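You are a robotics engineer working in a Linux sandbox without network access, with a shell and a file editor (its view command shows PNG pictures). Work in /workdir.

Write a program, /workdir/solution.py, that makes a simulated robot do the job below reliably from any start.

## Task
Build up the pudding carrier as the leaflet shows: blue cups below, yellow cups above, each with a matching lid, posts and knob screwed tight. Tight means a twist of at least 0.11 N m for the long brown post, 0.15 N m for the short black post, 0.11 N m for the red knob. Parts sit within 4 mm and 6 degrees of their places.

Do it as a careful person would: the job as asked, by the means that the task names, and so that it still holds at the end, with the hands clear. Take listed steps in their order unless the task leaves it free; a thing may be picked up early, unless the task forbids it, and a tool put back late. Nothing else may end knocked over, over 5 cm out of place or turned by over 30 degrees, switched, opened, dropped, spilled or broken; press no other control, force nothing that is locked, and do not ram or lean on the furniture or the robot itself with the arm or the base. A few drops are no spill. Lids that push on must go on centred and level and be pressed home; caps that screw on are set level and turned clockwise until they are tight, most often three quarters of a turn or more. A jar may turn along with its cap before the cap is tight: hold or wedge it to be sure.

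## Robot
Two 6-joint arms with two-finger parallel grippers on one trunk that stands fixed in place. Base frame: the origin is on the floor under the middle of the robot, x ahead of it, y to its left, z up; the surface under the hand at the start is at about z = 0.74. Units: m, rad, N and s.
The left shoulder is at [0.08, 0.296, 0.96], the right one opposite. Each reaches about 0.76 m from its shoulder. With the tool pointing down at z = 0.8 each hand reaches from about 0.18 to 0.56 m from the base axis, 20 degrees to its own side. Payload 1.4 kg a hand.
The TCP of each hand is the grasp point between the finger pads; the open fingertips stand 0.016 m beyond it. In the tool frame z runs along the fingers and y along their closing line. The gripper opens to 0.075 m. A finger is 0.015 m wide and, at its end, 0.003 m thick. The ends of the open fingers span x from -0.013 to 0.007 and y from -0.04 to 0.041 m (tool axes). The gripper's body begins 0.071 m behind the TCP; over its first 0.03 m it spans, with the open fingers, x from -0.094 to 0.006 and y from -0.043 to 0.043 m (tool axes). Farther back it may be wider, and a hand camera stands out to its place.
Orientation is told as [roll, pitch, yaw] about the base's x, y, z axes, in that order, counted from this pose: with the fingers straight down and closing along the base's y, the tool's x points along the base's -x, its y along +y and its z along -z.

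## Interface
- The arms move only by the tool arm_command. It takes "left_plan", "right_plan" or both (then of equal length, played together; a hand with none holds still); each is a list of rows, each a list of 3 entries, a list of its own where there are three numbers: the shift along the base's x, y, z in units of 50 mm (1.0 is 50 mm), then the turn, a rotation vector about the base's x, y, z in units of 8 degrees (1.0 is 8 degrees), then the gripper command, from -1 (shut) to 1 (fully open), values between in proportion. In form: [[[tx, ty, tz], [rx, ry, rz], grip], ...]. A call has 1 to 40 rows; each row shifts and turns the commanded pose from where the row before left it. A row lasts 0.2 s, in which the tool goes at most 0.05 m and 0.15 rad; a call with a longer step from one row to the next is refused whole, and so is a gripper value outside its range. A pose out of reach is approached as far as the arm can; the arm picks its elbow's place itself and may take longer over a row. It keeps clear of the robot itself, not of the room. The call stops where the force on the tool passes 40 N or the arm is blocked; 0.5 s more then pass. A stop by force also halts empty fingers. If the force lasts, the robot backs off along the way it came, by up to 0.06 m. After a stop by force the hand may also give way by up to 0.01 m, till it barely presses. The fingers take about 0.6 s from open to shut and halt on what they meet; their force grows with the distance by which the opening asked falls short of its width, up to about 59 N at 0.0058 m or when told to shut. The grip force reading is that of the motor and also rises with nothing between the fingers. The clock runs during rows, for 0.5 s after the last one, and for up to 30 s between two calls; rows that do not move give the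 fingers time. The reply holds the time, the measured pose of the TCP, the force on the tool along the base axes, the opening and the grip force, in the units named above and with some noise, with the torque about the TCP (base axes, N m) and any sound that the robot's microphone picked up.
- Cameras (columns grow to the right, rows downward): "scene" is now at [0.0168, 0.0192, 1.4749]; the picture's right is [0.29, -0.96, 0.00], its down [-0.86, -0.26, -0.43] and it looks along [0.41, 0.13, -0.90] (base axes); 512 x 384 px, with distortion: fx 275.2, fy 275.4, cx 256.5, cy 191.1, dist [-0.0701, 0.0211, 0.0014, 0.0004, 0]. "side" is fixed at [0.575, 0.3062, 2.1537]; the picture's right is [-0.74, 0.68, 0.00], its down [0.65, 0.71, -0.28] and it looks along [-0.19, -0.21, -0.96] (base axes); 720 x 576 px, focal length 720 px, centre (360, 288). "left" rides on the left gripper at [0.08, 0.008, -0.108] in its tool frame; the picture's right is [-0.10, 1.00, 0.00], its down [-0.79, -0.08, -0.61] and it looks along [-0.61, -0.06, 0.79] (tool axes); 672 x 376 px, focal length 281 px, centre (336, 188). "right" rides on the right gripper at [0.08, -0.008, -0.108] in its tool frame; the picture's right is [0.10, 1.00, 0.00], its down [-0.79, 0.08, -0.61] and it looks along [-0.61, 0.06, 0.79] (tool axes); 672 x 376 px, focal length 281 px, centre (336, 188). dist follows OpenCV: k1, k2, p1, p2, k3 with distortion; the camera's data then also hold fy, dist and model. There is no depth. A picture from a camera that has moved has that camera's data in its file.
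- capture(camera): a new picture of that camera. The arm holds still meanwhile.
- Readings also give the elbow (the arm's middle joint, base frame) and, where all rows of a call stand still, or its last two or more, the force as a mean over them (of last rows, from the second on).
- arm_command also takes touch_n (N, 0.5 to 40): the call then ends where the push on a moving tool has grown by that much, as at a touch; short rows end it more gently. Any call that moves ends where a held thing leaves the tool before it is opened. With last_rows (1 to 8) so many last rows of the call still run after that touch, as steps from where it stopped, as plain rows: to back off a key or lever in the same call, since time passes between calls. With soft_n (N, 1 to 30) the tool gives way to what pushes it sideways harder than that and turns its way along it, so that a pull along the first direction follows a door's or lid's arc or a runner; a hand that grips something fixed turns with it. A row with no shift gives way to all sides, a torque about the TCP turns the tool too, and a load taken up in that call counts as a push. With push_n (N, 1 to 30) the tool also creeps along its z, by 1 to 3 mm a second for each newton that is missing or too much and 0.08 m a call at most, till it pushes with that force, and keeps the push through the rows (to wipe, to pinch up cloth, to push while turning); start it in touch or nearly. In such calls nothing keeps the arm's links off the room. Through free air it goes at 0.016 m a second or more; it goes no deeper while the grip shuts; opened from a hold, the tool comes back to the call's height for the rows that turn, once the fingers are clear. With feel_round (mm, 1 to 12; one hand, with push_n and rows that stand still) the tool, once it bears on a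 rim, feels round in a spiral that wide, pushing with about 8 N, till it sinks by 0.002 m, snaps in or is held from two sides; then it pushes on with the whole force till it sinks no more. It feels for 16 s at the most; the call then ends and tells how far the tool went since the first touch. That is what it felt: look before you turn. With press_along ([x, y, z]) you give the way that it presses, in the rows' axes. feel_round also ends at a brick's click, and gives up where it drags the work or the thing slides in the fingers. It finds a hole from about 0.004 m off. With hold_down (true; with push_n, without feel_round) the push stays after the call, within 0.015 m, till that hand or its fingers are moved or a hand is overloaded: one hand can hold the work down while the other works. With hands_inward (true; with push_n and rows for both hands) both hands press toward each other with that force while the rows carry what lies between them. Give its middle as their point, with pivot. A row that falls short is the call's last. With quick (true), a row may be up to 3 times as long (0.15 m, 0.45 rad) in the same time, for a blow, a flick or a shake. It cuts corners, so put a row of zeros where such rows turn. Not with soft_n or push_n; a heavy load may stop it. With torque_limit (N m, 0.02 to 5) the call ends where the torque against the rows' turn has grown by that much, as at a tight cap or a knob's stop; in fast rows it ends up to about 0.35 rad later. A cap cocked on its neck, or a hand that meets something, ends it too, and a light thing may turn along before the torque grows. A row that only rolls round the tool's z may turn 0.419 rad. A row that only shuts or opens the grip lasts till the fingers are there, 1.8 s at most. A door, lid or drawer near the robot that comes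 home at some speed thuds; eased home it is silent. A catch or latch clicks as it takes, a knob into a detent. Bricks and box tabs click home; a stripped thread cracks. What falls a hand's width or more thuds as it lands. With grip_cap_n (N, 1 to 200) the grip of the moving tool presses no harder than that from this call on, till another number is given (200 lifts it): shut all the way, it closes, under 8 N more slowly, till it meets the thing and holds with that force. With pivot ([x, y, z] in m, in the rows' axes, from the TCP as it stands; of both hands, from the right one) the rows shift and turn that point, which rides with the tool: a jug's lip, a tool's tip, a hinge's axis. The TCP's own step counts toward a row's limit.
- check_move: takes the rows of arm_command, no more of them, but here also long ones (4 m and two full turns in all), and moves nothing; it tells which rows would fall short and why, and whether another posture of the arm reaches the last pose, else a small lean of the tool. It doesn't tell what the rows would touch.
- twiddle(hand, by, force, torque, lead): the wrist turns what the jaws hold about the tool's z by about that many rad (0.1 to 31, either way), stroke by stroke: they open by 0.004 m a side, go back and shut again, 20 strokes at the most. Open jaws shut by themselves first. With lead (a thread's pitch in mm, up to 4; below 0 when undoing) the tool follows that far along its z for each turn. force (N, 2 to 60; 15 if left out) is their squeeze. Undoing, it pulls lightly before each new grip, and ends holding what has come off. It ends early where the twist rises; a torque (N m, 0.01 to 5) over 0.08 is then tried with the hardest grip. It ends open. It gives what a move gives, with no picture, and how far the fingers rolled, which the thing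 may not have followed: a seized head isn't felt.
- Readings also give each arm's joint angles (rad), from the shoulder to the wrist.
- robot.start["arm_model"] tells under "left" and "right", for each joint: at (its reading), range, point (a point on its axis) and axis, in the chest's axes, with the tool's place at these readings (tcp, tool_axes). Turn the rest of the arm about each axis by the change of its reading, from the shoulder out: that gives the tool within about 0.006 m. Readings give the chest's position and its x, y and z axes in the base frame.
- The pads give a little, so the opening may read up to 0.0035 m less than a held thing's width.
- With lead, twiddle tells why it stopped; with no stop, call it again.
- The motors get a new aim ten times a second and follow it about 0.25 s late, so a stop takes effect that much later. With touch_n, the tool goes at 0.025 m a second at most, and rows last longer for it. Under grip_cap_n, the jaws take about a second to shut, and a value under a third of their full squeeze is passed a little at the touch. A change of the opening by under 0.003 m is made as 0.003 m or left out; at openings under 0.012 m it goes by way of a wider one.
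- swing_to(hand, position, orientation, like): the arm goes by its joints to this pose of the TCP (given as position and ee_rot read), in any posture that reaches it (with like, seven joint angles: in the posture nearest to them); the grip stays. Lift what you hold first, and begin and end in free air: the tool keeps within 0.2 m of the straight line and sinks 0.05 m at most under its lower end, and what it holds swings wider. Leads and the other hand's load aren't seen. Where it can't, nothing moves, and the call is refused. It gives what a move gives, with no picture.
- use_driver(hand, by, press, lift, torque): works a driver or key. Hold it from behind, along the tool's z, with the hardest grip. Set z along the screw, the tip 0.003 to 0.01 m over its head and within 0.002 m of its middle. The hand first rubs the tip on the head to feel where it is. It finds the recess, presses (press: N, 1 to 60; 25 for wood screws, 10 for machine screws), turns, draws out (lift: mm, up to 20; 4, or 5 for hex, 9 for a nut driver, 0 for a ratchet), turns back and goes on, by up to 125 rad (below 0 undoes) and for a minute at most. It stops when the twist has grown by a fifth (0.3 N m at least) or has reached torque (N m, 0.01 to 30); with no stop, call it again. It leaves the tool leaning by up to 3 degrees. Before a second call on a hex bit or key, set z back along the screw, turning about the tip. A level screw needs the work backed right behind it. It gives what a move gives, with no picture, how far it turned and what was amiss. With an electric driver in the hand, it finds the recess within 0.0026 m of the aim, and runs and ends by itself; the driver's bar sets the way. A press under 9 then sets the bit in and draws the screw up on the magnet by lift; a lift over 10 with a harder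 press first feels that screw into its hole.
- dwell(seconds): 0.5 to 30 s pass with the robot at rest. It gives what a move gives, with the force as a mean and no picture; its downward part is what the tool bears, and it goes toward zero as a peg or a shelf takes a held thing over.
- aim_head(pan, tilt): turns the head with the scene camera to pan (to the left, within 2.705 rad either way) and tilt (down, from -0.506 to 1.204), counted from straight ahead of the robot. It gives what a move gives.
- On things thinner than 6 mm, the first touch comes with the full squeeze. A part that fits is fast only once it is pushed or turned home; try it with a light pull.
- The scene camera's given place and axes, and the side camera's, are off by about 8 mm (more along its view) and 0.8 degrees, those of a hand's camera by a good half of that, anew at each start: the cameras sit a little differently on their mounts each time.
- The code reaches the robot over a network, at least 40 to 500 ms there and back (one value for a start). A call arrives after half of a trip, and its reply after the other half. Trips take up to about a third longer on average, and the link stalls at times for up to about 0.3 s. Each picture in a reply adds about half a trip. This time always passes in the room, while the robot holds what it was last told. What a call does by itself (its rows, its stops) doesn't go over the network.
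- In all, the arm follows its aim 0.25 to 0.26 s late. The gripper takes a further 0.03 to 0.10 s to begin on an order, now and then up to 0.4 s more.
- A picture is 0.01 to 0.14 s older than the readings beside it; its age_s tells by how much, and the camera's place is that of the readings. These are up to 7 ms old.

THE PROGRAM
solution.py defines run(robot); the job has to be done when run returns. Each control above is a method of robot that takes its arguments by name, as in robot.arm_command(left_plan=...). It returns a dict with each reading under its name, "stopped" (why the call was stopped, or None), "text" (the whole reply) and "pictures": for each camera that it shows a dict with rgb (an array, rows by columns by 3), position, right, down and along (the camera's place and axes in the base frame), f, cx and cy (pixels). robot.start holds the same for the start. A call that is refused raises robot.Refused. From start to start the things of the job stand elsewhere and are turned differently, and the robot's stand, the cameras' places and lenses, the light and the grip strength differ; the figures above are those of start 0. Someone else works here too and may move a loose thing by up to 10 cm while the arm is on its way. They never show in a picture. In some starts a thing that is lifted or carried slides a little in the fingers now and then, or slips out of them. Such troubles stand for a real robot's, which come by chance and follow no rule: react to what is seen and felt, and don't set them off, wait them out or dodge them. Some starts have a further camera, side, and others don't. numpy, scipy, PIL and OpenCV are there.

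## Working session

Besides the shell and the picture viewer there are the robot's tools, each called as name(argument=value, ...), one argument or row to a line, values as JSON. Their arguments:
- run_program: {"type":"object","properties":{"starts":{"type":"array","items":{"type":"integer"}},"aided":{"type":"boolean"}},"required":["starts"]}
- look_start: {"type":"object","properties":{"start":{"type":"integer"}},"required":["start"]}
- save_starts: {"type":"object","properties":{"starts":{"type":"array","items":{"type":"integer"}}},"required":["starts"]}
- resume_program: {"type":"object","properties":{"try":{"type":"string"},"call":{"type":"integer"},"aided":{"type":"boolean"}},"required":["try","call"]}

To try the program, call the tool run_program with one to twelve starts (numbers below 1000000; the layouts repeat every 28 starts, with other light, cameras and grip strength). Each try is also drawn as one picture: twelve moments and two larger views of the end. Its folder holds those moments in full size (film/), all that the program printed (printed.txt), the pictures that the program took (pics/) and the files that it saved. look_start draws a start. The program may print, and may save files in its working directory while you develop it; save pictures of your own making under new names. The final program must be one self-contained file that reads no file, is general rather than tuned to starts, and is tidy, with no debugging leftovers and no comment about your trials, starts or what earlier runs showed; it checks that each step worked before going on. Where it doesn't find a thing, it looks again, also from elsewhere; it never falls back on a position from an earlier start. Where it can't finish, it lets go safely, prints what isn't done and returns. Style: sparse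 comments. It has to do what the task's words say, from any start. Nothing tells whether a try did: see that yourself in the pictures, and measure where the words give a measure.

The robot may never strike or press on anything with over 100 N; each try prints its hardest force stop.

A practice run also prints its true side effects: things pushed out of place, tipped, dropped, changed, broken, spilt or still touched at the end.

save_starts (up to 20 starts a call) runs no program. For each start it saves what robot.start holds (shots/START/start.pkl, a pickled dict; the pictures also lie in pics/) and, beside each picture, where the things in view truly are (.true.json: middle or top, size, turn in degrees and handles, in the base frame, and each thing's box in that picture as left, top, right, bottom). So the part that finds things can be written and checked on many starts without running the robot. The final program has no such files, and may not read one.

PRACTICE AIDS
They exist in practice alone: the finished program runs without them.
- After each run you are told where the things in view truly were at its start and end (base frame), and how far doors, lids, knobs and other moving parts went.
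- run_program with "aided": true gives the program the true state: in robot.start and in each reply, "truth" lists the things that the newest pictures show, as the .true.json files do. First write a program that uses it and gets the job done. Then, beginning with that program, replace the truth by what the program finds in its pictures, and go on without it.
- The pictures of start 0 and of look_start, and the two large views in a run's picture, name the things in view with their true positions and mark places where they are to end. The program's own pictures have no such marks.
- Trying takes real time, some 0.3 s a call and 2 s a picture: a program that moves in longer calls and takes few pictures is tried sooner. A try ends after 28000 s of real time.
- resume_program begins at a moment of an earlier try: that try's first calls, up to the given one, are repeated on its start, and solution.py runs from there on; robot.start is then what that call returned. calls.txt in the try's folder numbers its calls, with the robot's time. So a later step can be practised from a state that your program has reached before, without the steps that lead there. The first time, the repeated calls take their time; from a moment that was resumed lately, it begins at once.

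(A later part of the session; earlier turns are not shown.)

```bash
cd /workdir && cat src/world.py
```

```text
from see import *

STAND = np.array([(-0.2, -0.43, 0.8), (0.162, 0.43, 0.865)])
WORK_AREA = np.array([(0.12, -0.64, 0.72), (0.82, 0.64, 0.93)])
DEGREE = np.pi / 180

# How a joint's true angle differs from its reading (mrad, mean and spread): an offset, sag per N m,
# backlash by the last direction, wind-up per 10 mrad of lag, and a part that drifts as the arm moves.
BEND_MEAN = np.array([[0, 0, 0, -20, 0, 0], [0, 0.8, 0, 5.5, 10, 0], [-1, -0.1, -0.2, -0.3, -0.7, -0.5],
                      [-3, -0.4, -0.2, -0.1, -1, -0.3], [0] * 6]) / 1000
BEND_SPREAD = np.array([[20, 20, 20, 45, 30, 30], [0, 1.2, 1.5, 5, 6, 3], [1] * 6, [2, 1, 1, 1, 1, 1], [1, 1, 1, 1.5, 1.5, 1.5]]) / 1000


def spread_of(shift, turn):
    return np.diag(np.r_[np.ones(3) * shift, np.ones(3) * turn] ** 2)


def tilt_of(T):
    return np.arccos(np.clip(T[..., 2, 2], -1, 1))


class Node:
    """An estimated pose T, in the room or riding on a parent, with six slots in the filter's state."""

    def __init__(self, T, slot, parent=None):
        self.T, self.slot, self.parent = T, slot, parent

    @property
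    def pose(self):
        return self.T if self.parent is None else self.parent.pose @ self.T

    def twists(self, size):
        J = np.zeros((6, size)) if self.parent is None else self.parent.twists(size)
        J[:, self.slot] = adjoint(self.pose)
        return J


class Thing(Node):
    def __init__(self, kind, T, slot):
        super().__init__(T, slot)
        self.kind, self.shape = kind, kind.shape
        self.sightings, self.misses, self.seen_at, self.settled, self.fit = 0, 0, -1, False, None
        self.taken_from, self.held_width = None, None

    @property
    def placed(self):
        return isinstance(self.parent, Thing)

    @property
    def held(self):
        return isinstance(self.parent, ArmModel)

    @property
    def in_carrier(self):
        return self.placed or self.kind.name == "base"

    @property
    def loose(self):
        return not (self.in_carrier or self.held)

    @property
    def middle(self):
        return apply(self.pose, self.shape.middle)


class ArmModel:
    """Where an arm truly is, given its readings."""

    def __init__(self, hand, world):
        self.hand, self.bend, self.slot = hand, BEND_MEAN.copy(), world.allot(np.diag(BEND_SPREAD.ravel() ** 2))
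        self.shoulder = pose(None, (0.06, 0.3 * SIDE[hand], SHOULDER_Z))
        self.root = Node(self.shoulder, world.allot(spread_of(0.006, 0.009)))
        self.camera = Node(camera_mount(hand), world.allot(spread_of([0.003, 0.003, 0.006], 0.006)), self)
        self.q, self.way, self.lag, self.width = None, np.zeros(6), np.zeros(6), 0.075

    @property
    def placement(self):
        return self.root.T @ inv(self.shoulder)

    @property
    def pose(self):
        return self.tool

    def joints(self, T):
        """The readings at which the tool truly has the poses T, and the room to the joints' limits."""
        return ik(self.hand, inv(self.placement) @ T, self.error)

    def tools(self, q):
        return self.placement @ fk(self.hand, q + self.error)

    def refresh(self):
        self.load = np.array([np.ones(6), gravity_torques(self.hand, self.q), self.way, 100 * np.clip(self.lag, -0.02, 0.02), np.ones(6)])
        self.error = (self.bend * self.load).sum(0)
        points, axes, T = chain(self.hand, self.q + self.error)
        self.points, self.axes, self.tool = apply(self.placement, points), axes @ self.root.T[:3, :3].T, self.placement @ T

    def twists(self, size):
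        J = self.root.twists(size)
        J[:, self.slot] = np.tile(np.c_[np.cross(self.points, self.axes), self.axes].T, len(self.load)) * self.load.ravel()
        return J

    def blocks(self):
        ends = apply(self.placement, link_ends(self.hand, self.q + self.error))
        links = [(Block(rod(a, b, r + 0.008)), np.eye(4)) for a, b, r in zip(ends, ends[1:], LINK_RADII)]
        return hand_blocks(self.tool, self.width), links


class World:
    """One Kalman filter over the arms' errors, the cameras' mounts and the poses of all things."""

    def __init__(self):
        self.P, self.things, self.spare, self.lenses, self.clock = np.zeros((0, 0)), [], [], {}, 0
        self.arms = {hand: ArmModel(hand, self) for hand in SIDE}
        self.head, self.head_given = Node(np.eye(4), self.allot(spread_of(0.008, 0.012))), np.eye(4)
        self.stand = STAND.copy()

    def allot(self, spread):
        if self.spare:
            slot = self.spare.pop()
            self.P[slot], self.P[:, slot] = 0, 0
        else:
            slot = slice(len(self.P), len(self.P) + len(spread))
            self.P = np.pad(self.P, (0, len(spread)))
        self.P[slot, slot] = spread
        return slot

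    def of(self, name):
        return [t for t in self.things if t.kind.name == name]

    def forget(self, thing):
        self.things.remove(thing)
        self.spare.append(thing.slot)

    def loosen(self, node, shift, turn):
        self.P[node.slot, node.slot] += spread_of(shift, turn)

    def reset(self, thing, T, spread):
        self.P[thing.slot], self.P[:, thing.slot] = 0, 0
        self.P[thing.slot, thing.slot] = spread
        thing.T, thing.settled = T, False

    def spread(self, node, frame=None):
        """The covariance of a node's pose in its own axes, relative to another node or to the room."""
        A = self.relative(node, frame)
        return A @ self.P @ A.T

    def relative(self, node, frame):
        J = node.twists(len(self.P)) - (0 if frame is None else frame.twists(len(self.P)))
        return adjoint(inv(node.pose)) @ J

    def hand_over(self, thing, parent):
        """Lets a thing ride on an arm or on another thing, or with None stand in the room."""
        T, F = thing.pose, np.eye(len(self.P))
        F[thing.slot] = self.relative(thing, parent)
        self.P = F @ self.P @ F.T
        thing.parent, thing.T, thing.settled = parent, T if parent is None else inv(parent.pose) @ T, False

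    def move_arm(self, hand, q, lag, width):
        arm = self.arms[hand]
        if arm.q is not None:
            step = q - arm.q
            arm.way = np.clip(arm.way + np.sign(step) * np.maximum(np.abs(step) - 0.002, 0) / 0.002, -1, 1)
            keep = np.exp(-np.linalg.norm(step) / 0.6 - np.minimum(np.abs(step), 0.02) * 2)
            drift = slice(arm.slot.stop - 6, arm.slot.stop)
            arm.bend[-1] *= keep
            self.P[drift] *= keep[:, None]
            self.P[:, drift] *= keep
            self.P[drift, drift] += np.diag((1 - keep ** 2) * BEND_SPREAD[-1] ** 2)
        arm.q, arm.lag, arm.width = q, lag, width
        arm.refresh()

    def shift(self, dx):
        for arm in self.arms.values():
            arm.bend += dx[arm.slot].reshape(arm.bend.shape)
        for node in [self.head, *self.things, *(n for arm in self.arms.values() for n in (arm.root, arm.camera))]:
            node.T = nudged(node.T, dx[node.slot])
        for arm in self.arms.values():
            arm.refresh()

    def measure(self, node, frame, T, H, g=0, noise=0):
        """Takes in that node has the pose T in frame, with information H, pull g and an added covariance."""
        total = np.zeros(len(self.P))
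        for _ in range(3):
            A = self.relative(node, frame)
            gain = self.P @ A.T @ np.linalg.inv(np.eye(6) + H @ (A @ self.P @ A.T + noise))
            expected = node.pose if frame is None else inv(frame.pose) @ node.pose
            step = gain @ (g + H @ (between(expected, T) + A @ total)) - total
            self.shift(step)
            total += step
            if np.abs(step).max() < 0.004:
                break
        self.P -= gain @ H @ A @ self.P
        self.P = (self.P + self.P.T) / 2

    def pin(self, node, frame, T, spreads):
        """Takes in that node is at T in frame, as far as the six spreads tell; its turn about its own axis stays."""
        now = node.pose if frame is None else inv(frame.pose) @ node.pose
        turn = inv(T) @ now
        self.measure(node, frame, T @ pose(rot(2, np.arctan2(turn[1, 0], turn[0, 0]))), np.diag(np.power(spreads, -2.0)))

    def settle(self, thing):
        """A thing that stands nearly upright and nearly on the board or table does so exactly."""
        T, spread = thing.pose, np.sqrt(np.diag(self.spread(thing)))
        level = min((BOARD, TABLE), key=lambda z: abs(z - T[2, 3]))
        sure = spread[2] < 0.003 and spread[3:5].max() < 4 * DEGREE
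        if sure and tilt_of(T) < 5 * DEGREE and abs(T[2, 3] - level) < 0.0035:
            self.pin(thing, None, pose(None, (*T[:2, 3], level)), [1, 1, 0.0006, 0.006, 0.006, 9])
            thing.settled = True

    def open_view(self, name, picture):
        if name not in self.lenses:
            self.lenses[name] = Lens(picture)
        view = View(picture, self.lenses[name])
        if name in SIDE:
            arm = self.arms[name]
            view.camera = arm.camera
            if np.trace(self.P[arm.camera.slot, arm.camera.slot][:3, :3]) > 0.002 ** 2:
                self.find_mount(view, arm)
        else:
            view.camera, step = self.head, inv(self.head_given) @ given_camera(picture)
            self.head.T, self.head_given = self.head.T @ step, given_camera(picture)
            turn = np.linalg.norm(log_rot(step[:3, :3]))
            self.loosen(self.head, 0.0003 + 0.005 * min(turn, 1), 0.0005 + 0.008 * min(turn, 1))
        back = inv(view.camera.pose)
        view.add_cover([(Block(box(*self.stand.T)), back)], 4)
        for hand, arm in self.arms.items():
            own, links = ([(block, back @ T) for block, T in blocks] for blocks in arm.blocks())
            if hand == name:
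                view.add_cover(own[:len(FINGER_BLOCKS) + 2], 2)
            else:
                view.add_cover(own + links, 5)
        return view

    def find_mount(self, view, arm):
        """Measures how a camera sits on its hand from the outline of the fingers."""
        prior = inv(arm.camera.T)
        edges = view.finger_edges(arm.width, prior)
        shifts = box(*(np.arange(-n, n + 1, 2) for n in (10, 10, 16))) / 1000
        uv, dark = view.lens.pixels(apply(prior, edges.X) + shifts[:, None]), cv2.GaussianBlur(view.planes[DARK], (0, 0), 1.5)
        step = np.clip(sample(dark, uv - 3 * edges.normal) - sample(dark, uv + 3 * edges.normal), -0.4, 0.4)
        fingers = Node(np.eye(4), slice(0, 0), arm)
        fingers.twists = arm.twists
        fit = view.fit(lambda T: view.finger_edges(arm.width, T), prior, self.spread(fingers, arm.camera), (6, 4, 3, 2, 2),
                       shifted(prior, shifts[step.mean(1).argmax()]))
        if fit and fit.share > 0.5:
            self.measure(fingers, arm.camera, fit.T, fit.H / 4, fit.g / 4, spread_of(0.0005, 0.002))

    def find_stand(self, view):
        """Measures where the grey top of the robot's stand ends, as the things are placed."""
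        x, y = np.mgrid[-0.025:0.025:0.0005, -0.15:0.15:0.005]
        X = apply(inv(view.camera.pose), np.stack([STAND[1, 0] + x, y, STAND[1, 2] + 0 * x], -1))
        rgb = sample(cv2.GaussianBlur(view.rgb, (0, 0), 1), view.lens.pixels(X))
        rise = np.median(np.gradient(np.log((rgb[..., 0] + 8) / (rgb[..., 2] + 8)), axis=0), 1)
        first = (rise > 0.4 * rise.max()).argmax()
        self.stand[1, 0] = STAND[1, 0] + x[first + rise[first:first + 10].argmax(), 0]

    def others(self, view, thing, T):
        """The other things that may overlap with one at T in the picture, as (shape, pose in the camera's frame)."""
        back, middle, out = inv(view.camera.pose), apply(T, thing.shape.middle), []
        for other in self.things:
            there = apply(back, other.middle)
            apart = np.arccos(np.clip(unit(middle) @ unit(there), -1, 1))
            if other is not thing and apart < 1.3 * (thing.shape.reach / np.linalg.norm(middle) + other.shape.reach / np.linalg.norm(there)) + 0.05:
                out.append((other.shape, back @ other.pose))
        return out

    @staticmethod
    def view_noise(shape, T):
        """What a single view can't tell about a pose however many edges it shows, in the thing's own axes."""
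        middle = apply(T, shape.middle)
        far, sight = np.linalg.norm(middle), unit(middle) @ T[:3, :3]
        noise = spread_of(0.0001 + 0.0009 * far, 0.0007 * far / shape.reach + 0.001)
        noise[:3, :3] += np.outer(sight, sight) * (0.002 * far + 0.0006 * far ** 2 / shape.reach) ** 2
        lever = adjoint(pose(None, shape.middle))
        return lever @ noise @ lever.T

    def attempt(self, view, thing, prior, spread, start=None):
        """Fits a thing in a view from a prior pose in the camera's frame; the fit gets a score from 0 to 1."""
        shape, T = thing.shape, prior if start is None else start
        far = max(np.linalg.norm(apply(T, shape.middle)), 0.05)
        doubt = view.lens.f[0] / far * np.sqrt(np.trace(spread[:3, :3]) + shape.reach ** 2 * np.trace(spread[3:5, 3:5]))
        size = view.lens.f[0] * shape.radius / far
        if start is None and doubt > 6:
            T = view.slide(shape, T, min(3 * doubt, 70))[0]
        spans = [s for s in (12, 8, 5, 3) if s <= max(3, min(3 * doubt, 0.3 * size + 2))] + [2, 2]
        others = self.others(view, thing, T)
        fit = view.fit(lambda T: view.edges(shape, T, others), prior, spread + self.view_noise(shape, T), spans, T)
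        if fit:
            fit.likeness = 0.75 if thing.parent else view.likeness(thing.kind, fit.T, others)
            fit.score, fit.size = 0.65 * fit.share + 0.35 * fit.likeness, size
        return fit

    def accept(self, view, thing, fit):
        self.measure(thing, view.camera, fit.T, fit.H / 3, fit.g / 3, self.view_noise(thing.shape, fit.T))
        if fit.size > 12 and fit.count > 25:
            thing.sightings, thing.misses, thing.seen_at, thing.fit = thing.sightings + 1, 0, self.clock, fit
        if thing.loose and not thing.settled:
            self.settle(thing)

    def showing(self, view, thing):
        """The share of a thing's outline that the view should show."""
        T = inv(view.camera.pose) @ thing.pose
        middle = apply(T, thing.shape.middle)
        if middle[2] < 0.03 or not view.lens.inside(view.lens.pixels(middle), -view.lens.f[0] * thing.shape.reach / middle[2]):
            return 0.0
        X = apply(T, thing.shape.contours(inv(T)[:3, 3], 0.006)[:, :3])
        free = view.free(view.lens.pixels(X), X[:, 2]) & (X[:, 2] > 0.03)
        return (free & (cast_all(self.others(view, thing, T), X / np.maximum(X[:, 2:], 1e-3))[0] > X[:, 2] - 0.002)).mean()

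    def track(self, view, thing):
        """Follows a known thing in a view. One that has plainly gone from its place is forgotten."""
        showing = self.showing(view, thing)
        if showing < (0.12 if thing.kind.folds else 0.3):
            return
        prior = inv(view.camera.pose) @ thing.pose
        spread = self.spread(thing, view.camera)
        fit = self.attempt(view, thing, prior, spread)
        score = fit.score if fit else 0
        if not (thing.sightings or thing.kind.folds or thing.parent):
            if fit and fit.size > 12 and showing > 0.55:
                view.doubtful.append((thing, score, fit.likeness))
            return
        wide = self.leeway(thing)
        if score < 0.72 and wide.any() and (fit is None or fit.size > 12):
            second = self.attempt(view, thing, prior, spread + wide)
            if second and second.count > 25 and second.score > max(score + 0.12, 0.62):
                self.P[thing.slot, thing.slot] += wide
                fit, score, thing.settled = second, second.score, thing.settled and thing.placed
        if score > 0.55:
            self.accept(view, thing, fit)
        elif showing > 0.55 and thing.loose:
            view.doubtful.append((thing, score, view.likeness(thing.kind, prior, self.others(view, thing, prior))))
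        elif showing > 0.55 and fit and fit.size > 12:
            thing.misses += 1

    @staticmethod
    def leeway(thing):
        """How far a thing may have moved unnoticed."""
        if thing.kind.name == "base":
            return spread_of([0.005, 0.005, 0], [0, 0, 8 * DEGREE])
        if thing.placed and thing.settled:
            return spread_of(0.0005, [3 * DEGREE, 3 * DEGREE, 8 * DEGREE]) * bool(thing.kind.folds)
        return spread_of(0.005, 8 * DEGREE)

    def levels(self, view, uv):
        """The heights at which a thing seen at a pixel may rest: by the board, or on the carrier."""
        camera, out = view.camera.pose, [(TABLE + BOARD) / 2]
        ray = camera[:3, :3] @ view.lens.rays(uv)
        for thing in self.things:
            top = apply(thing.pose, (0, 0, thing.shape.ledge))
            spot = camera[:3, 3] + ray * (top[2] + 0.015 - camera[2, 3]) / ray[2]
            if thing.in_carrier and np.hypot(*(spot - top)[:2]) < thing.shape.radius + 0.015 and np.abs(np.subtract(out, top[2])).min() > 0.01:
                out.append(top[2])
        return out

    def guesses(self, view, kind, uv, level):
        """The ways in which a thing may rest at a pixel, as (pose, spread, lean)."""
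        camera = view.camera.pose
        ray, out = camera[:3, :3] @ view.lens.rays(uv), []
        for rest in kind.rests:
            if rest == 0:
                lean = 0.05 if level < BOARD else 0.15
                ways = [(rot(2, a), 0.004) for a in np.arange(4 if kind.folds else 1) * np.pi / 6]
                spread = spread_of([0.03, 0.03, 0.006], [lean, lean, 0.3 * bool(kind.folds)])
            else:
                ways = [(rot(2, a) @ rot(1, rest), 0.001) for a in np.arange(12 if rest < 3 else 1) * np.pi / 6]
                spread = spread_of([0.03, 0.03, 0.006], [0.2, 0.2, 0])
            for R, above in ways:
                height = level + above - kind.shape.lowest(rest) + R[2] @ kind.shape.middle
                middle = camera[:3, 3] + ray * (height - camera[2, 3]) / ray[2]
                T, S = pose(R, middle - R @ kind.shape.middle), spread.copy()
                S[:3, :3] = R.T @ S[:3, :3] @ R
                lever = adjoint(pose(None, kind.shape.middle))
                out.append((T, lever @ S @ lever.T, rest))
        return out

    def identify(self, view, kinds, uv):
        """The best explanation of a patch of paint: (fit, thing, spread) or None."""
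        back, tries, free = inv(view.camera.pose), [], self.unexplained(view, kinds[0].paint)
        planes = {p: np.where(free, plane, np.minimum(plane, 0.4)) for p, plane in view.planes.items()}
        J = view.camera.twists(len(self.P))
        unsure = J @ self.P @ J.T
        for level, kind in itertools.product(self.levels(view, uv), kinds):
            ranked = []
            for T, spread, rest in self.guesses(view, kind, uv, level):
                span = view.lens.f[0] * kind.shape.reach / max(apply(back @ T, kind.shape.middle)[2], 0.05) * 0.7
                start, score = view.slide(kind.shape, back @ T, span, planes)
                ranked.append((score, rest, level, Thing(kind, T, None), spread, start))
            ranked.sort(key=lambda r: -r[0])
            tries += [r for r in ranked if r[1] == 0][:2] + [r for r in ranked if r[1] > 0][:4]
        best = None
        for _, rest, level, thing, spread, start in sorted(tries, key=lambda r: r[1] > 0):
            A = adjoint(inv(thing.T))
            fit = self.attempt(view, thing, back @ thing.T, spread + A @ unsure @ A.T, start)
            if fit and fit.count > 14:
                there = view.camera.pose @ fit.T
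                low = there[2, 3] + thing.shape.lowest(tilt_of(there))
                fit.rank = fit.score + 0.05 * np.log(fit.count) + 0.02 * (rest == 0) - 0.05 * (rest > 2)
                fit.rank -= 20 * max(abs(low - level) - 0.018, 0) + 0.5 * max(abs(tilt_of(there) - rest) - 0.25, 0)
                if best is None or fit.rank > best[0].rank:
                    best = fit, thing, spread
                if fit.score > 0.9 and fit.size > 14:
                    break
        return best if best and best[0].score > 0.62 and best[0].likeness > 0.45 and best[0].rank > 0.78 else None

    def chart(self, view):
        """Notes where the pixels of a view lie on the table and which paint each should show, -1 where a loose thing is."""
        camera = view.camera.pose
        rays = view.lens.grid @ camera[:3, :3].T.astype(np.float32)
        view.depth = (0.765 - camera[2, 3]) / np.minimum(rays[..., 2], -1e-3)
        view.spots = camera[:3, 3].astype(np.float32) + rays * view.depth[..., None]
        view.expected, nearest = np.zeros(view.cover[::2, ::2].shape, int), np.full(view.cover[::2, ::2].shape, np.inf)
        for thing in self.things:
            T = inv(camera) @ thing.pose
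            if apply(T, thing.shape.middle)[2] > 0.02:
                window = tuple(slice(s.start // 2, (s.stop + 1) // 2) for s in view.lens.window(apply(T, thing.shape.hull)))
                rays = view.lens.grid[::2, ::2][window]
                depth, paint, _ = (a.reshape(rays.shape[:2]) for a in cast_all([(thing.shape, T)], rays.reshape(-1, 3)))
                view.expected[window] = np.where(depth < nearest[window], paint if thing.in_carrier else -1, view.expected[window])
                nearest[window] = np.minimum(nearest[window], depth)

    @staticmethod
    def unexplained(view, paint):
        """The pixels where nothing that is known accounts for a paint."""
        known = cv2.dilate(np.isin(view.expected, (-1, paint)).astype(np.uint8), np.ones((3, 3))).repeat(2, 0).repeat(2, 1)
        return (known[:view.cover.shape[0], :view.cover.shape[1]] == 0) & (view.cover > 8)

    def suspects(self, view, kind):
        """The pixels where a thing of some kind is looked for: all if one is lacking, else those near the hand
        to which one that is out of sight may have been moved."""
        inside = ((view.spots > WORK_AREA[0]) & (view.spots < WORK_AREA[1])).all(-1) & (view.depth < 1.1)
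        if kind in self.wanted() and not (kind.folds and self.of(kind.name)):
            return inside
        strays = [t for t in self.of(kind.name) if t.loose and t.seen_at < self.clock
                  and np.linalg.norm(t.middle - view.camera.pose[:3, 3]) < 0.4 and self.showing(view, t) < 0.3]
        near = [((view.spots - t.middle.astype(np.float32)) ** 2).sum(-1) < 0.13 ** 2 for t in strays]
        return inside & (view.depth < 0.3) & np.any(near, 0)

    def discover(self, view):
        self.chart(view)
        for paint in dict.fromkeys(kind.paint for kind in KINDS.values()):
            areas = {kind: self.suspects(view, kind) for kind in KINDS.values() if kind.paint == paint}
            group, fresh, failures = [kind for kind in areas if areas[kind].any()], np.any(list(areas.values()), 0), 0
            while failures < 3 and fresh.any():
                size = max(int(min(kind.shape.radius for kind in group) * view.lens.f[0] / np.median(view.depth[fresh])), 2)
                mask = ((view.planes[paint] > 0.5) & fresh & self.unexplained(view, paint)).astype(np.float32)
                dense = cv2.blur(cv2.blur(mask, (size + 1,) * 2), (size + 1,) * 2) * mask
                y, x = np.unravel_index(dense.argmax(), dense.shape)
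                if dense[y, x] < 0.25:
                    break
                found = self.identify(view, [kind for kind in areas if kind in group or not kind.folds], np.array([x, y], float))
                if found and self.admit(view, *found):
                    self.chart(view)
                else:
                    failures += 1
                fresh &= np.hypot(*np.ogrid[-y:fresh.shape[0] - y, -x:fresh.shape[1] - x]) > (0.5 if found else 1.3) * size

    def admit(self, view, fit, thing, spread):
        middle = apply(view.camera.pose @ fit.T, thing.shape.middle)
        if box_distance(middle, *WORK_AREA) > 0 or any(t.shape.distance(apply(inv(t.pose), middle)) < 0.004 for t in self.things):
            return False
        if thing.kind.name == "base":
            thing.T, spread = pose(thing.T[:3, :3], (*thing.T[:2, 3], BOARD)), spread_of([0.03, 0.03, 1e-4], [1e-4, 1e-4, 0.3])
        kin = [t for t in self.of(thing.kind.name) if t.sightings > 1]
        strays = [t for t in kin if t.loose and t.seen_at < self.clock and np.linalg.norm(t.middle - middle) < 0.13]
        if len(kin) >= thing.kind.count and strays and fit.size > 12:
            self.forget(min(strays, key=lambda t: np.linalg.norm(t.middle - middle)))
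        thing.slot = self.allot(spread)
        self.things.append(thing)
        self.accept(view, thing, fit)
        return True

    def wanted(self):
        """The kinds of which fewer things are known for sure than there are."""
        return [kind for kind in KINDS.values() if sum(t.sightings > 1 for t in self.of(kind.name)) < kind.count]

    def observe(self, name, picture, only=None):
        self.clock += 1
        view = self.open_view(name, picture)
        view.doubtful, eye = [], view.camera.pose[:3, 3]
        things = [t for t in self.things if only is None or t in only]
        for thing in sorted(things, key=lambda t: (t.kind.name != "base", not t.placed, np.linalg.norm(t.middle - eye) / t.shape.radius)):
            self.track(view, thing)
        for thing, score, likeness in view.doubtful:
            if thing in self.things:
                self.reconsider(view, thing, score, likeness)
        if only is None:
            self.discover(view)
        return view

    def reconsider(self, view, thing, score, likeness):
        """A thing doesn't look as expected: it lies another way, or it has gone."""
        self.things.remove(thing)
        kinds = [kind for kind in KINDS.values() if kind.paint == thing.kind.paint and kind.name != "base"]
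        self.chart(view)
        found = self.identify(view, kinds, view.lens.pixels(apply(inv(view.camera.pose), thing.middle)))
        if (found and found[0].size > 12 and self.admit(view, *found)) or likeness < 0.1 or thing.sightings == 0 and score < 0.4:
            self.spare.append(thing.slot)
        else:
            self.things.append(thing)
```

```bash
cd /workdir && cat src/move.py src/plan.py
```

```text
from world import *

MAX_OPENING = 0.075
DEADBAND = np.array([3.6, 13.4, 6.9, 5.7, 5.4, 5.3]) / 1000
SCATTER = np.array([2, 4, 5, 4, 3, 3]) / 1000
STIFFNESS = np.array([80, 80, 80, 10, 10, 10])
JOINT_SETS = [np.flatnonzero(chosen) for chosen in itertools.product((0, 1), repeat=6) if any(chosen)]
BRISK, GENTLE, SLOW = (0.04, 0.135), (0.014, 0.06), (0.005, 0.03)


class Setback(Exception):
    """A step went wrong; the job looks again and goes on from what it sees."""


class Drive:
    """Moves one arm. aim is where its motors pull to; friction holds each joint within DEADBAND of that.
    load is the upward force that the tool is to give, to bear a weight or, below 0, to press."""

    def __init__(self, robot, world, hand):
        self.robot, self.world, self.hand, self.arm = robot, world, hand, world.arms[hand]
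        self.aim, self.doubt, self.grip = read_joints(robot.start, hand), spread_of(0.003, 0.008), 1.0
        self.load = 0.0
        self.note(robot.start)

    def note(self, reply):
        self.reply, q = reply, read_joints(reply, self.hand)
        self.world.move_arm(self.hand, q, self.aim - q, reply[self.hand + "_grip_width"])

    def strain(self, q):
        return jacobian(self.hand, q)[..., 2, :] * self.load / STIFFNESS

    def send(self, aims, rests=0, touching=False, expect=(), **options):
        """Plays a list of aims as rows; gives why it stopped, if it did, and one of the words in expect tells of it."""
        aims = [self.aim, *(within_limits(aim, 0.012) for aim in aims)]
        aims = np.array(aims + aims[-1:] * rests)
        T, rows = fk(self.hand, aims), []
        for step in np.round([offset(A, B) for A, B in zip(T, T[1:])], 7):
            parts = int(max(np.linalg.norm(step[:3]) / 0.049, np.linalg.norm(step[3:]) / 0.147)) + 1
            rows += [[(step[:3] / 0.05 / parts).tolist(), (step[3:] / DEGREE / 8 / parts).tolist(), self.grip]] * parts
        for start in range(0, len(rows), 40):
            reply = self.robot.arm_command(**{self.hand + "_plan": rows[start:start + 40]}, **options)
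            stopped = reply["stopped"] or next((key for key in reply if "out of reach" in key), None)
            if stopped:
                break
        q, free = read_joints(reply, self.hand), True
        if stopped:
            self.aim, self.doubt = q, spread_of(0.003, 0.012)
        else:
            travel = np.abs(offset(T[0], T[-1]))
            self.aim = aims[-1]
            self.doubt = self.doubt + spread_of(0.0003 + 0.004 * travel[:3].max(), 0.0007 + 0.002 * travel[3:].max())
            if not touching and bend_of(q) > 0.2:
                free = self.correct_aim(q, np.sign(self.aim - aims[max(len(aims) - rests - 4, 0)]))
        self.note(reply)
        other = self.world.arms[other_than(self.hand)]
        self.world.move_arm(other.hand, read_joints(reply, other.hand), other.lag, other.width)
        if stopped and not any(word in stopped for word in expect):
            raise Setback(f"the {self.hand} arm stopped: {stopped}")
        if not free:
            raise Setback(f"the {self.hand} arm has run into something")
        return stopped

    def correct_aim(self, q, way):
        """The commanded pose is never told, but a joint that has moved trails it by its friction; tells whether the arm is free."""
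        moved = (q - self.arm.q) * way > 0.004
        miss, A = q + moved * way * DEADBAND + self.strain(q) - self.aim, np.linalg.inv(jacobian(self.hand, (q + self.aim) / 2))
        S = A @ self.doubt @ A.T + np.diag(np.where(moved, SCATTER, 2 * DEADBAND) ** 2)
        if miss @ np.linalg.solve(S, miss) > 60:
            self.robot.note("aim", miss=miss, moved=moved, step=0 * miss, nis=miss @ np.linalg.solve(S, miss))  #dev
            self.doubt = self.doubt + spread_of(0.004, 0.012)
            return False
        gain = self.doubt @ A.T @ np.linalg.inv(S)
        step, T = gain @ miss, fk(self.hand, self.aim)
        aim, room = ik(self.hand, pose(exp_rot(step[3:]) @ T[:3, :3], T[:3, 3] + step[:3]))
        if room > 0:
            self.aim, self.doubt = aim, self.doubt - gain @ A @ self.doubt
        self.robot.note("aim", miss=miss, moved=moved, step=step, nis=miss @ np.linalg.solve(S, miss))  #dev
        return True

    def aims(self, path, speed, lead):
        """Aims that take the joints along a path with an easy start and end, ahead of it by their friction."""
        T = fk(self.hand, path)
        steps = np.maximum(np.linalg.norm(np.diff(T[:, :3, 3], axis=0), axis=1) / speed[0],
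                           np.linalg.norm(log_rot(T[1:, :3, :3] @ T[:-1, :3, :3].swapaxes(1, 2)), axis=1) / speed[1])
        done = np.r_[0, np.cumsum(steps + 1e-9)]
        count = int(done[-1] + 1.5) + (done[-1] > 3)
        pace = np.minimum(1, np.minimum(np.arange(1, count + 1) / 2, np.arange(count, 0, -1) / 2.5))
        at = np.r_[0, np.cumsum(pace)] / pace.sum() * done[-1]
        qs, out = np.stack([np.interp(at, done, path[:, j]) for j in range(6)], 1), []
        for a, b, strain in zip(qs, qs[1:], self.strain(qs[1:])):
            lead = np.clip(lead + (b - a) / 0.002 * DEADBAND, -DEADBAND, DEADBAND)
            out.append(b + lead + strain)
        return out

    def follow(self, *paths, speed=BRISK, **options):
        aims = [self.aim]
        for path in paths:
            aims += self.aims(path, speed, np.clip(aims[-1] - path[0] - self.strain(path[0]), -DEADBAND, DEADBAND))
        return self.send(aims[1:], **options)

    def straight(self, T):
        """Readings along the tool's straight line to T, or None where the arm can't follow it."""
        q, room = self.arm.joints(line(self.arm.tool, T, 12))
        return q if room[1:].min() >= min(room[0], 0.005) else None

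    def go(self, T, speed=GENTLE, **options):
        path = self.straight(T)
        if path is None:
            raise Setback(f"the {self.hand} arm can't reach that far")
        return self.follow(path, speed=speed, **options)

    def home_in(self, T, point=(0, 0, 0), within=(0.0015, 0.0015, 0.0015), tries=4):
        """Nudges the arm till a point of the tool is where it would be with the tool at T; gives what is left."""
        last, scale = np.zeros(6), np.r_[within, 0.025, 0.025, 0.025]
        for attempt in range(tries + 1):
            here = apply(self.arm.tool, point)
            left = np.r_[apply(T, point) - here, offset(self.arm.tool, T)[3:]]
            if attempt == tries or np.linalg.norm((left / scale).reshape(2, 3), axis=1).max() < 1:
                return left[:3]
            if np.linalg.norm(left[:3]) > 0.008 or np.linalg.norm(left[3:]) > 0.05:
                self.go(T)
                continue
            J, before = (np.c_[np.cross(self.arm.axes, here - self.arm.points), self.arm.axes] / scale).T, self.arm.q
            step = self.surest_step(J, left / scale)
            way = np.sign(step)
            aim = np.where(way == 0, self.aim, before + step + way * DEADBAND * 0.9 + self.strain(before))
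            stuck = (way == last) & (way != 0)
            self.send([np.where(stuck, way * np.maximum(way * aim, way * self.aim + np.maximum(np.abs(step), 0.002) * 0.8), aim)], expect=["reach"])
            self.robot.note("nudge", step=step, got=self.arm.q - before, lead=self.aim - self.arm.q, stuck=stuck, left=left[:3], q=before, within=within, after=apply(T, point) - apply(self.arm.tool, point))  #dev
            last = way * (way * (self.arm.q - before) < 0.4 * np.abs(step))

    @staticmethod
    def surest_step(J, error):
        """Joints stick and slip, so each one that is moved adds scatter: the step uses as few as pay."""
        best, least = None, np.inf
        for joints in JOINT_SETS:
            A, step = J[:, joints], np.zeros(6)
            step[joints] = np.linalg.solve(A.T @ A + np.eye(len(joints)) / 0.04 ** 2, A.T @ error)
            cost = ((J @ step - error) ** 2).sum() + 0.5 * ((A * SCATTER[joints]) ** 2).sum() + (step ** 2).sum() / 0.04 ** 2
            if cost < least:
                best, least = step, cost
        return best

    def press(self, force):
        """Leans straight down on what the hand holds; 0 ends that."""
        self.load = -force
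        self.send([self.arm.q + self.strain(self.arm.q)], 1, touching=True, expect=[""])

    @property
    def opening(self):
        return (self.grip + 1) / 2 * MAX_OPENING

    def set_grip(self, grip, rests, **options):
        self.grip, self.doubt = grip, self.doubt + spread_of([0, 0, 0.001], 0)
        self.send([], rests, touching=True, **options)

    def open(self, width):
        if self.load:
            self.press(0)
        self.set_grip(float(np.clip(2 * width / MAX_OPENING - 1, -1, 1)), 1, expect=[""])

    def close(self, force):
        self.set_grip(-1.0, 2, grip_cap_n=force)
        return self.arm.width
from move import *

TURNS = np.arange(24) * 15 * DEGREE
SLANTS = np.arange(-150, 161, 10) * DEGREE
# Where the middle of the held band lies on the pad (tool x, z), and what such a shallow grip costs.
PAD_SPOTS = np.array([(-2, 0, 1), (-1, 0, 6), (0.5, 0, 10), (3.5, 0, 11), (1.5, 0, 12.5)]) / 1000
PAD_COSTS = np.array([0, 0.15, 0.5, 0.8, 0.9])
PLAY, STAND_OFF, SHORT_STAND_OFF, LIFT = 0.009, 0.055, 0.04, 0.035
COLUMN_RADIUS = 0.056
REGRASP_COST, AWKWARD_COST, FLOP_COST = 4.0, 2.5, 3.0
PAPER_CELL, PAPER_CORNER = 0.005, np.array([0.0, -0.8])


def shortage(value, least, plenty):
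    """A cost that is 0 from plenty on, 1 at least and endless below."""
    return np.where(value < least, np.inf, np.clip((plenty - value) / (plenty - least), 0, 1) ** 2)


def opening_for(width, play=PLAY):
    return np.minimum(width + 2 * play, MAX_OPENING)


def hand_centres(width):
    return HAND_BALLS[:, :3] + HAND_BALLS[:, 4:] * np.reshape(width, np.shape(width) + (1, 1)) / 2 * [0, 1, 0]


def finger_room(shape, holds, width, opening):
    """The least gap between a thing and the hand that comes up to it and nearly shuts on it."""
    stages = (holds, width + 0.006), (holds, opening), (backed(holds, 0.012), opening)
    return np.min([(shape.distance(hand_centres(w) @ T[:, :3, :3].swapaxes(1, 2) + T[:, None, :3, 3]) - HAND_BALLS[:, 3]).min(1) for T, w in stages], 0)


class Grips:
    """Ways to hold a kind of thing: tool poses in its frame, by class and by turn about its axis."""

    def __init__(self, poses, widths, openings, costs):
        self.poses, self.widths, self.openings, self.costs = map(np.array, (poses, widths, openings, costs))

    @classmethod
    def usual(cls, kind):
        low, high, width = kind.bands[0]
        rows = []
        for slant in SLANTS:
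            found = 0
            for spot, cost in zip(PAD_SPOTS, PAD_COSTS):
                T = tool_pose((0, 0, (low + high) / 2), TURNS, slant) @ pose(None, -spot)
                fits = finger_room(kind.shape, T, width, opening_for(width)) > 0.001
                if fits.any() and found < 3:
                    found += fits.all()
                    rows.append((T, width, opening_for(width), np.where(fits, cost + 0.5 * (slant < -0.05), np.inf)))
        return cls(*zip(*rows))


class Leg:
    """One carry: a hand takes a thing by the tool pose hold in the thing's frame and leaves it in the pose end."""

    def __init__(self, cost, hand=None, grips=None, index=None, end=None):
        self.cost, self.hand, self.end = cost, hand, end
        if np.isfinite(cost):
            self.hold, self.width, self.opening = grips.poses[index], grips.widths[index[0]], grips.openings[index[0]]

    def __lt__(self, other):
        return self.cost < other.cost

    def __bool__(self):
        return bool(np.isfinite(self.cost))

    @classmethod
    def best(cls, kind, grips, taking, leaving, end=None, rest=0.0):
        """The cheapest leg, from each hand's costs of taking and of leaving; it may be left turned as its symmetry allows."""
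        legs, turns = [], kind.folds or len(TURNS)
        for hand, cost in taking.items():
            cost = cost + np.tile(leaving[hand].reshape(len(cost), turns, -1).min(1), turns)
            legs.append(cls(cost.min() + rest, hand, grips, np.unravel_index(cost.argmin(), cost.shape), end))
        return min(legs)


class Planner:
    def __init__(self, world):
        self.world, self.paper, self.home, self.imagined, self.slack = world, np.ones((2, 2)), None, None, 0.0
        self.grips = {name: Grips.usual(kind) for name, kind in KINDS.items() if len(kind.bands)}
        self.skins = {name: kind.shape.skin(0.007 if kind.folds else 0.005) for name, kind in KINDS.items()}
        self.parked = {hand: ik(hand, tool_pose((0.26, 0.36 * side, 1.01)))[0] for hand, side in SIDE.items()}

    @property
    def base(self):
        """Where the base stood at first."""
        if self.home is not None:
            return self.home
        return self.world.of("base")[0].pose[:3, 3] if self.world.of("base") else np.array([0.46, 0, BOARD])

    def board(self):
        return np.array([(-0.181, -0.381, -0.05), (0.141, 0.381, 0)]) + (*self.base[:2], BOARD)

    def map_paper(self, view):
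        """Maps the leaflets that stand behind the board, from a picture taken from above."""
        x, y = np.mgrid[0:1.2:PAPER_CELL, PAPER_CORNER[1]:0.8:PAPER_CELL]
        X = apply(inv(view.camera.pose), np.stack([x, y, TABLE + 0 * x], -1))
        white, uv = view.planes[WHITE] * self.world.unexplained(view, WHITE), view.lens.pixels(X)
        paper = (sample(white, uv) > 0.5) & view.lens.inside(uv) & (x > self.board()[1, 0] + 0.015)
        paper = cv2.morphologyEx(cv2.morphologyEx(paper.astype(np.uint8), cv2.MORPH_OPEN, np.ones((3, 3))), cv2.MORPH_CLOSE, np.ones((15, 15)))
        self.paper = cv2.distanceTransform(1 - paper, cv2.DIST_L2, 5) * PAPER_CELL

    def balls(self, hand, q, width):
        arm = self.world.arms[hand]
        T, (links, radii) = arm.tools(q), link_balls(hand, q + arm.error)
        fingers = hand_centres(width) @ T[..., :3, :3].swapaxes(-1, -2) + T[..., None, :3, 3]
        return np.concatenate([fingers, apply(arm.placement, links)], -2), np.r_[HAND_BALLS[:, 3], radii], T

    @property
    def obstacles(self):
        return [t for t in self.imagined or self.world.things if not t.held]

    @contextlib.contextmanager
    def imagining(self, things, slack=0.0):
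        """Plans for other things than stand there now, with all gaps taken as wider by slack."""
        before = self.imagined, self.slack
        self.imagined, self.slack = things or self.imagined, self.slack + slack
        try:
            yield
        finally:
            self.imagined, self.slack = before

    def held_by(self, hand):
        return next((t for t in self.world.things if t.parent is self.world.arms[hand]), None)

    def room_distance(self, X, skip=()):
        """The distance from points to the furniture and to the things that aren't in a hand."""
        cell = np.clip((X[..., :2] - PAPER_CORNER) / PAPER_CELL, 0, np.array(self.paper.shape) - 1).astype(int)
        d = np.minimum.reduce([X[..., 2] - TABLE, box_distance(X, *self.board()), self.base[1] + 0.6 - X[..., 1],
< truncated lines 295-331 >
...istance(X, *STAND), upper_arm, column]) - HAND_BALLS[:, 3]).min(1)

    def ease(self, hand, T):
        """Readings for tool poses and the cost of their nearness to the arm's limits."""
        q, room = self.world.arms[hand].joints(T)
        return q, 1.5 * shortage(room, 0.03, 0.25) + 2 * shortage(bend_of(q), 0.2, 0.7)

    def raised(self, hand, q, height, slope=0.0):
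        """Readings that have the hand that much higher, drawn in toward the shoulder as far as it has to be."""
        arm = self.world.arms[hand]
        return drawn_in(arm.joints(shifted(arm.tools(q), (slope * height, 0, height)))[0], np.minimum(bend_of(q) + 2 * height, 0.5))

    def slope(self, thing, T):
        """How far ahead a thing at the pose T has to go for each step up, to get out from under the stand."""
        X = apply(T, self.skins[thing.kind.name])
        return 1.2 * max(self.world.stand[1, 0] + 0.014 - X[:, 0].min(), 0) / LIFT * (np.abs(X[:, 1]).min() < STAND[1, 1] + 0.01)

    def lifting(self, hand, height):
        """The path that takes a hand straight up, as nearly as it can."""
        held = self.held_by(hand)
        slope = self.slope(held, held.pose) if held else 0.0
        return within_limits([self.raised(hand, self.world.arms[hand].q, z, slope) for z in np.linspace(0, height, 8)], 0.02)

    def grip_costs(self, hand, thing, T, grips):
        """The cost of each class and turn of grip on a thing at the pose T, for taking it or leaving it there."""
        tools = T @ grips.poses
        (q, ease), (near, _), (far, far_ease) = (self.ease(hand, backed(tools, d)) for d in (0, 0.02, STAND_OFF))
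        above = self.raised(hand, q, LIFT, self.slope(thing, T))
        cost = ease + 0.3 * far_ease + 0.5 * shortage(room_of(above), 0.03, 0.25) + 0.6 * (1 + tools[..., 2, 2]) + grips.costs / 2
        shut, wide = (np.broadcast_to(w[:, None], cost.shape) for w in (grips.widths, grips.openings))
        for at, widths, least, plenty in ((q, wide, 0.0012, 0.006), (q, shut, 0.0012, 0.005), (near, wide, 0.003, 0.012),
                                          (far, wide, 0.006, 0.02), (above, shut, 0.003, 0.015)):
            ok = np.isfinite(cost)
            if ok.any():
                cost[ok] += shortage(self.clearance(hand, at[ok], widths[ok], [thing], alone=True), least, plenty)
        return cost

    def awkward_grip(self, hand, thing, band):
        """Searches freely for a grip on a thing that none of the usual ones reaches; gives its cost and the grip."""
        arm, (low, high, width) = self.world.arms[hand], band
        lower, upper = np.array([(low, -np.pi, -np.pi, -0.15, -0.006, 0, 0.004, -1), (high, np.pi, np.pi, 0.15, 0.004, 0.0125, PLAY, 1)])
        random = np.random.default_rng(self.world.clock)
        X, best = random.uniform(lower, upper, (30000, 8)), (np.inf, None)
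        for scale in (0.1, 0.06, 0.04, 0.025, 0.015, 0):
            height, turn, slant, skew, x, z, play, bias = X.T
            x, opening = np.maximum(x, 0.9 * z - 0.0115), opening_for(width, play)
            holds = tool_pose(np.outer(height, UP), turn, slant) @ pose(rot(2, skew)) @ pose(None, -np.c_[x, bias * (play - 0.004), z])
            q, room = arm.joints(thing.pose @ holds)
            far, far_room = arm.joints(backed(thing.pose @ holds, STAND_OFF))
            lack = np.maximum(0.05 - np.minimum(room, far_room), 0) + np.maximum(0.2 - bend_of(q), 0) / 10 + np.maximum(arm.tools(q)[:, 2, 2] + 0.35, 0)
            lack += np.maximum(np.abs(np.arccos(np.cos(slant))[:, None] - thing.kind.releases).min(1) - 50 * DEGREE, 0)
            keep = np.argsort(lack)[:1000]
            X, holds, q, far, opening, lack = (a[keep] for a in (X, holds, q, far, opening, lack))
            gaps = [self.clearance(hand, at, w, [thing], alone=True) - least for at, w, least in (
                (q, opening, 0), (far, opening, 0.005), (self.raised(hand, q, LIFT, self.slope(thing, thing.pose)), opening, 0.003))]
            gap = np.min([*gaps, finger_room(thing.shape, holds, width, opening) - 0.001], 0)
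            cost = (100 * lack + 600 * np.maximum(0.002 - gap, 0) + 100 * np.maximum(0.005 - gaps[0], 0) + 3 * np.maximum(0.45 - bend_of(q), 0)
                    + 20 * X[:, 3] ** 2 + (X[:, 5] / 0.012) ** 2 + 120 * (PLAY - X[:, 6]) + 0.3 * X[:, 7] ** 2)
            order = np.argsort(cost)[:30]
            k = order[0]
            if lack[k] < 0.003 and gap[k] > -0.002 and cost[k] < best[0]:
                best = cost[k], Grips([pose(rot(2, TURNS)) @ holds[k]], [width], [opening[k]], [0 * TURNS])
            self.why = np.r_[X[k, :4] * (1000, 57.3, 57.3, 57.3), X[k, 4:7] * 1000, X[k, 7]], cost[k], lack[k], bend_of(q[k]), np.array([g[k] for g in gaps] + [gap[k]]) * 1000, 180 - tilt_of(thing.pose @ holds[k]) / DEGREE  #dev
            X = np.repeat(X[order], 25, 0)
            X = np.clip(X + scale * (upper - lower) * (2, 0.25, 0.25, 2, 2, 2, 2, 2) * random.normal(size=X.shape), lower - (0, 9, 9, 0, 0, 0, 0, 0), upper + (0, 9, 9, 0, 0, 0, 0, 0))
        return best

    def spots(self, thing):
        """Free places on the board to put a thing down for a new grip."""
        low, high = self.board()
        X = np.mgrid[max(low[0] + 0.04, 0.27):high[0] - 0.04:0.01, low[1] + 0.05:high[1] - 0.05:0.01].reshape(2, -1).T
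        others = [t for t in self.obstacles if t is not thing]
        free = np.min([cdist(X, apply(t.pose, self.skins[t.kind.name][::5])[:, :2]).min(1) for t in others], 0)
        value, out = np.minimum(free, 0.085) - 0.12 * np.maximum(X[:, 0] - 0.4, 0), []
        for y in (0.22, 0, -0.22):
            best = (value - 0.12 * np.abs(X[:, 1] - y)).argmax()
            if free[best] > thing.shape.radius + 0.012 and not any(np.linalg.norm(X[best] - p) < 0.05 for p in out):
                out.append(X[best])
        return out

    def resting_poses(self, thing, leans):
        shape, out = thing.shape, []
        for spot, lean in itertools.product(self.spots(thing), leans):
            for yaw in np.arange(8 if lean else 1) * np.pi / 4:
                R = rot(2, yaw) @ rot(1, lean)
                T = pose(R, np.r_[spot - (R @ shape.middle)[:2], BOARD - shape.lowest(lean)])
                if self.room_distance(apply(T, self.skins[thing.kind.name]) + 0.008 * UP, [thing]).min() > 0.007:
                    out.append(T)
        return out

    def tables(self, thing, T, grips=None, hands=SIDE):
        return {hand: self.grip_costs(hand, thing, T, grips or self.grips[thing.kind.name]) for hand in hands}

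    def taking_cost(self, thing):
        return min(cost.min() for cost in self.tables(thing, thing.pose).values())

    def route(self, thing, goal, later=None):
        """The first leg of the cheapest way to bring a thing to its goal, by new grips if need be.
        With later, the things as they will stand when its turn comes, it is only put aside till then."""
        kind, grips, taking = thing.kind, self.grips[thing.kind.name], self.tables(thing, thing.pose)
        with self.imagining(later):
            arriving = self.tables(thing, goal)
            best = Leg(np.inf) if later else Leg.best(kind, grips, taking, arriving, goal)
            stops = self.resting_poses(thing, kind.leans) if best.cost > REGRASP_COST + 2 else []
            tables = [self.tables(thing, T) for T in stops]
        if not stops:
            return best
        tolls = np.array([REGRASP_COST + (tilt_of(T) > 0.1) for T in stops])
        hops = np.array([[Leg.best(kind, grips, a, b).cost for b in tables] for a in tables])
        rest = tolls + [Leg.best(kind, grips, a, arriving).cost for a in tables]
        for _ in range(2):
            rest = np.minimum(rest, tolls + (hops + rest).min(1))
        if tilt_of(thing.pose) > 0.3:
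            for T in self.resting_poses(thing, kind.releases[len(kind.leans):]):
                nearest = np.argmin([np.linalg.norm((T - stop)[:2, 3]) for stop in stops])
                stops, tables, rest = stops + [T], tables + [self.tables(thing, T)], np.append(rest, rest[nearest] + FLOP_COST)
        best = min(best, *(Leg.best(kind, grips, taking, *way) for way in zip(tables, stops, rest)))
        if min(cost.min() for cost in taking.values()) > AWKWARD_COST + 1 or not best:
            for hand, band in itertools.product(SIDE, kind.bands):
                cost, odd = self.awkward_grip(hand, thing, band)
                if odd:
                    taking = {hand: np.where(TURNS == 0, cost + AWKWARD_COST, np.inf)[None]}
                    best = min(best, *(Leg.best(kind, odd, taking, self.tables(thing, T, odd, [hand]), T, more) for T, more in zip(stops, rest)))
        return best

    def leaving(self, hand, thing, goal, hover, bonus=None):
        """The best turn of a held thing's goal pose, for setting it down from hover above and drawing back."""
        arm = self.world.arms[hand]
        count = thing.kind.folds or 72
        goals = goal @ pose(rot(2, np.arange(count) * 2 * np.pi / count))
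        tools = goals @ inv(thing.T)
        cost = np.zeros(count)
        wide = opening_for(arm.width)
        for T, width, least, plenty in ((tools, wide, 0.0005, 0.008), (tools, arm.width, 0.0005, 0.008),
                                        (shifted(tools, hover * UP), arm.width, 0.003, 0.015), (backed(tools, 0.04), wide, 0.003, 0.015)):
            q, ease = self.ease(hand, T)
            cost += ease / 2 + shortage(self.clearance(hand, q, width, [thing], alone=True), least, plenty)
        cost += 0.3 * np.abs(q[:, 4:]).sum(1) - (0 if bonus is None else bonus(tools))
        return goals[cost.argmin()] if np.isfinite(cost.min()) else None

    def strokes(self, thing, height, width, hands=SIDE):
        """The best way to turn an upright thing: a hand, a tool pose and how far it may swing clockwise from there."""
        angles, best = np.arange(72) * -5 * DEGREE, (0,)
        middle = apply(thing.pose, (0, 0, height))
        for hand, slant in itertools.product(hands, np.arange(0, 56, 5) * DEGREE):
            T = swung(tool_pose(middle, 0, slant) @ pose(None, -PAD_SPOTS[1]), middle, angles)
            (q, room), (far, far_room) = (self.world.arms[hand].joints(backed(T, d)) for d in (0, SHORT_STAND_OFF))
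            ok = (room > 0.1) & (bend_of(q) > 0.4) & (far_room > 0.04) & (bend_of(far) > 0.25)
            if ok.any():
                ok[ok] = self.clearance(hand, q[ok], width + 0.014, [thing], alone=True) > 0.008
            for first in np.flatnonzero(ok & ~np.roll(ok, 1)):
                span = min(np.roll(ok, -first).argmin() - 1, 30) * 5 * DEGREE
                start = first + (np.roll(ok, -first).argmin() - 1 - round(span / DEGREE / 5)) // 2
                best = max(best, (span - 1.5 * slant, hand, T[start % 72], span), key=lambda way: way[0])
        return best[1:]

    def shortfall(self, hand, path, width):
        """How far a path falls short of keeping 2 cm from everything, or of gaining on the gaps at its ends."""
        T = fk(hand, path)
        gone = np.r_[0, np.cumsum(np.linalg.norm(np.diff(T[:, :3, 3], axis=0), axis=1) + 0.1 * np.abs(np.diff(path, axis=0)).max(1))]
        gap = self.clearance(hand, path, width, loaded=True)
        wanted, needed = (np.minimum(most, np.minimum(gap[0] + gain * gone, gap[-1] + gain * (gone[-1] - gone)) - 0.002)
                          for most, gain in ((0.02, 0.15), (0.008, 0.03)))
        return max((wanted - gap).max(), 0) if (gap >= needed).all() else np.inf

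    def joined(self, hand, a, b, level):
        """Readings from a to b, along the tool's straight line if level asks for it and the arm can."""
        arm = self.world.arms[hand]
        A, B = arm.tools(a), arm.tools(b)
        count = int(np.linalg.norm((B - A)[:3, 3]) / 0.012 + np.abs(b - a).max() / 0.08) + 2
        if level:
            q, room = arm.joints(line(A, B, count))
            if room.min() > min(room[0], room[-1], 0.04) - 0.01 and np.abs(np.diff(q, axis=0)).max() < 0.2:
                return q
        return np.linspace(a, b, count)

    def transit(self, hand, goal, width):
        """Paths, to be played one after the other, that bring the arm to the readings goal; or None."""
        arm = self.world.arms[hand]
        start, heights = arm.q, (arm.tool[2, 3], arm.tools(goal)[2, 3])
        ways = [[]]
        for level in max(heights) + np.array([0.0, 0.03, 0.06, 0.1, 0.15, 0.2]):
            ways.append([self.raised(hand, q, level - z) for q, z in zip((start, goal), heights) if level - z > 0.005])
        back = arm.joints(backed(arm.tool, 0.05))
        spare = np.random.default_rng(self.world.clock).normal(0, 0.3, (30, 6)) + (start + goal + self.parked[hand]) / 3
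        for first in ([], [back[0]] if back[1] > 0.02 else []):
            ways += [first + [self.raised(hand, (first or [start])[0], 0.06), via, self.raised(hand, goal, 0.08)]
                     for via in np.clip([self.parked[hand], *spare], Q_LOW + 0.3, Q_HIGH - 0.1)]
        best, least = None, np.inf
        for count, vias in enumerate(ways):
            stops = [start, *(within_limits(via, 0.08) for via in vias), goal]
            paths = [self.joined(hand, a, b, True) for a, b in zip(stops, stops[1:])]
            short = self.shortfall(hand, np.concatenate(paths), width)
            if short < least - 0.001:
                best, least = paths, short
            if least <= 0.001 * max(count - 6, 0):
                break
        return best

    def viewpoints(self, hand, point, distances, dislike=None, skip=()):
        """Readings from which the hand's camera has a clear view of a point, best first; dislike rates the lines of sight."""
        arm = self.world.arms[hand]
        yaw, tilt, far = box(TURNS, np.arange(-50, 75, 10) * DEGREE, distances).T
        T = tool_pose((0, 0, 0), yaw, tilt)
        sight = T[:, :3, :3] @ (-np.sin(0.37), 0, np.cos(0.37))
        T = shifted(T, point - sight * far[:, None] - T[:, :3, :3] @ arm.camera.T[:3, 3])
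        q, cost = self.ease(hand, T)
        cost = cost + 0.3 * np.abs(q - arm.q).sum(1) + 4 * far + (0 if dislike is None else dislike(sight))
        order = [i for i in np.argsort(cost)[:250] if np.isfinite(cost[i])]
        if not order:
            return []
        q, cost, sight, far = q[order], cost[order], sight[order], far[order]
        cost += shortage(self.clearance(hand, q, MAX_OPENING, loaded=True), 0.015, 0.035)
        rays = point - sight[:, None] * (0.02 + np.linspace(0, 1, 14) * (far[:, None] - 0.02))[..., None]
        other = other_than(hand)
        Y, sizes, _ = self.balls(other, self.world.arms[other].q, self.world.arms[other].width)
        hidden = np.minimum((cdist(rays.reshape(-1, 3), Y) - sizes).min(1).reshape(rays.shape[:2]), self.room_distance(rays, skip))
        cost += 2 * shortage(np.minimum(hidden, box_distance(rays, *self.world.stand)).min(1), 0.001, 0.012)
        return [q[i] for i in np.argsort(cost) if np.isfinite(cost[i])]
```

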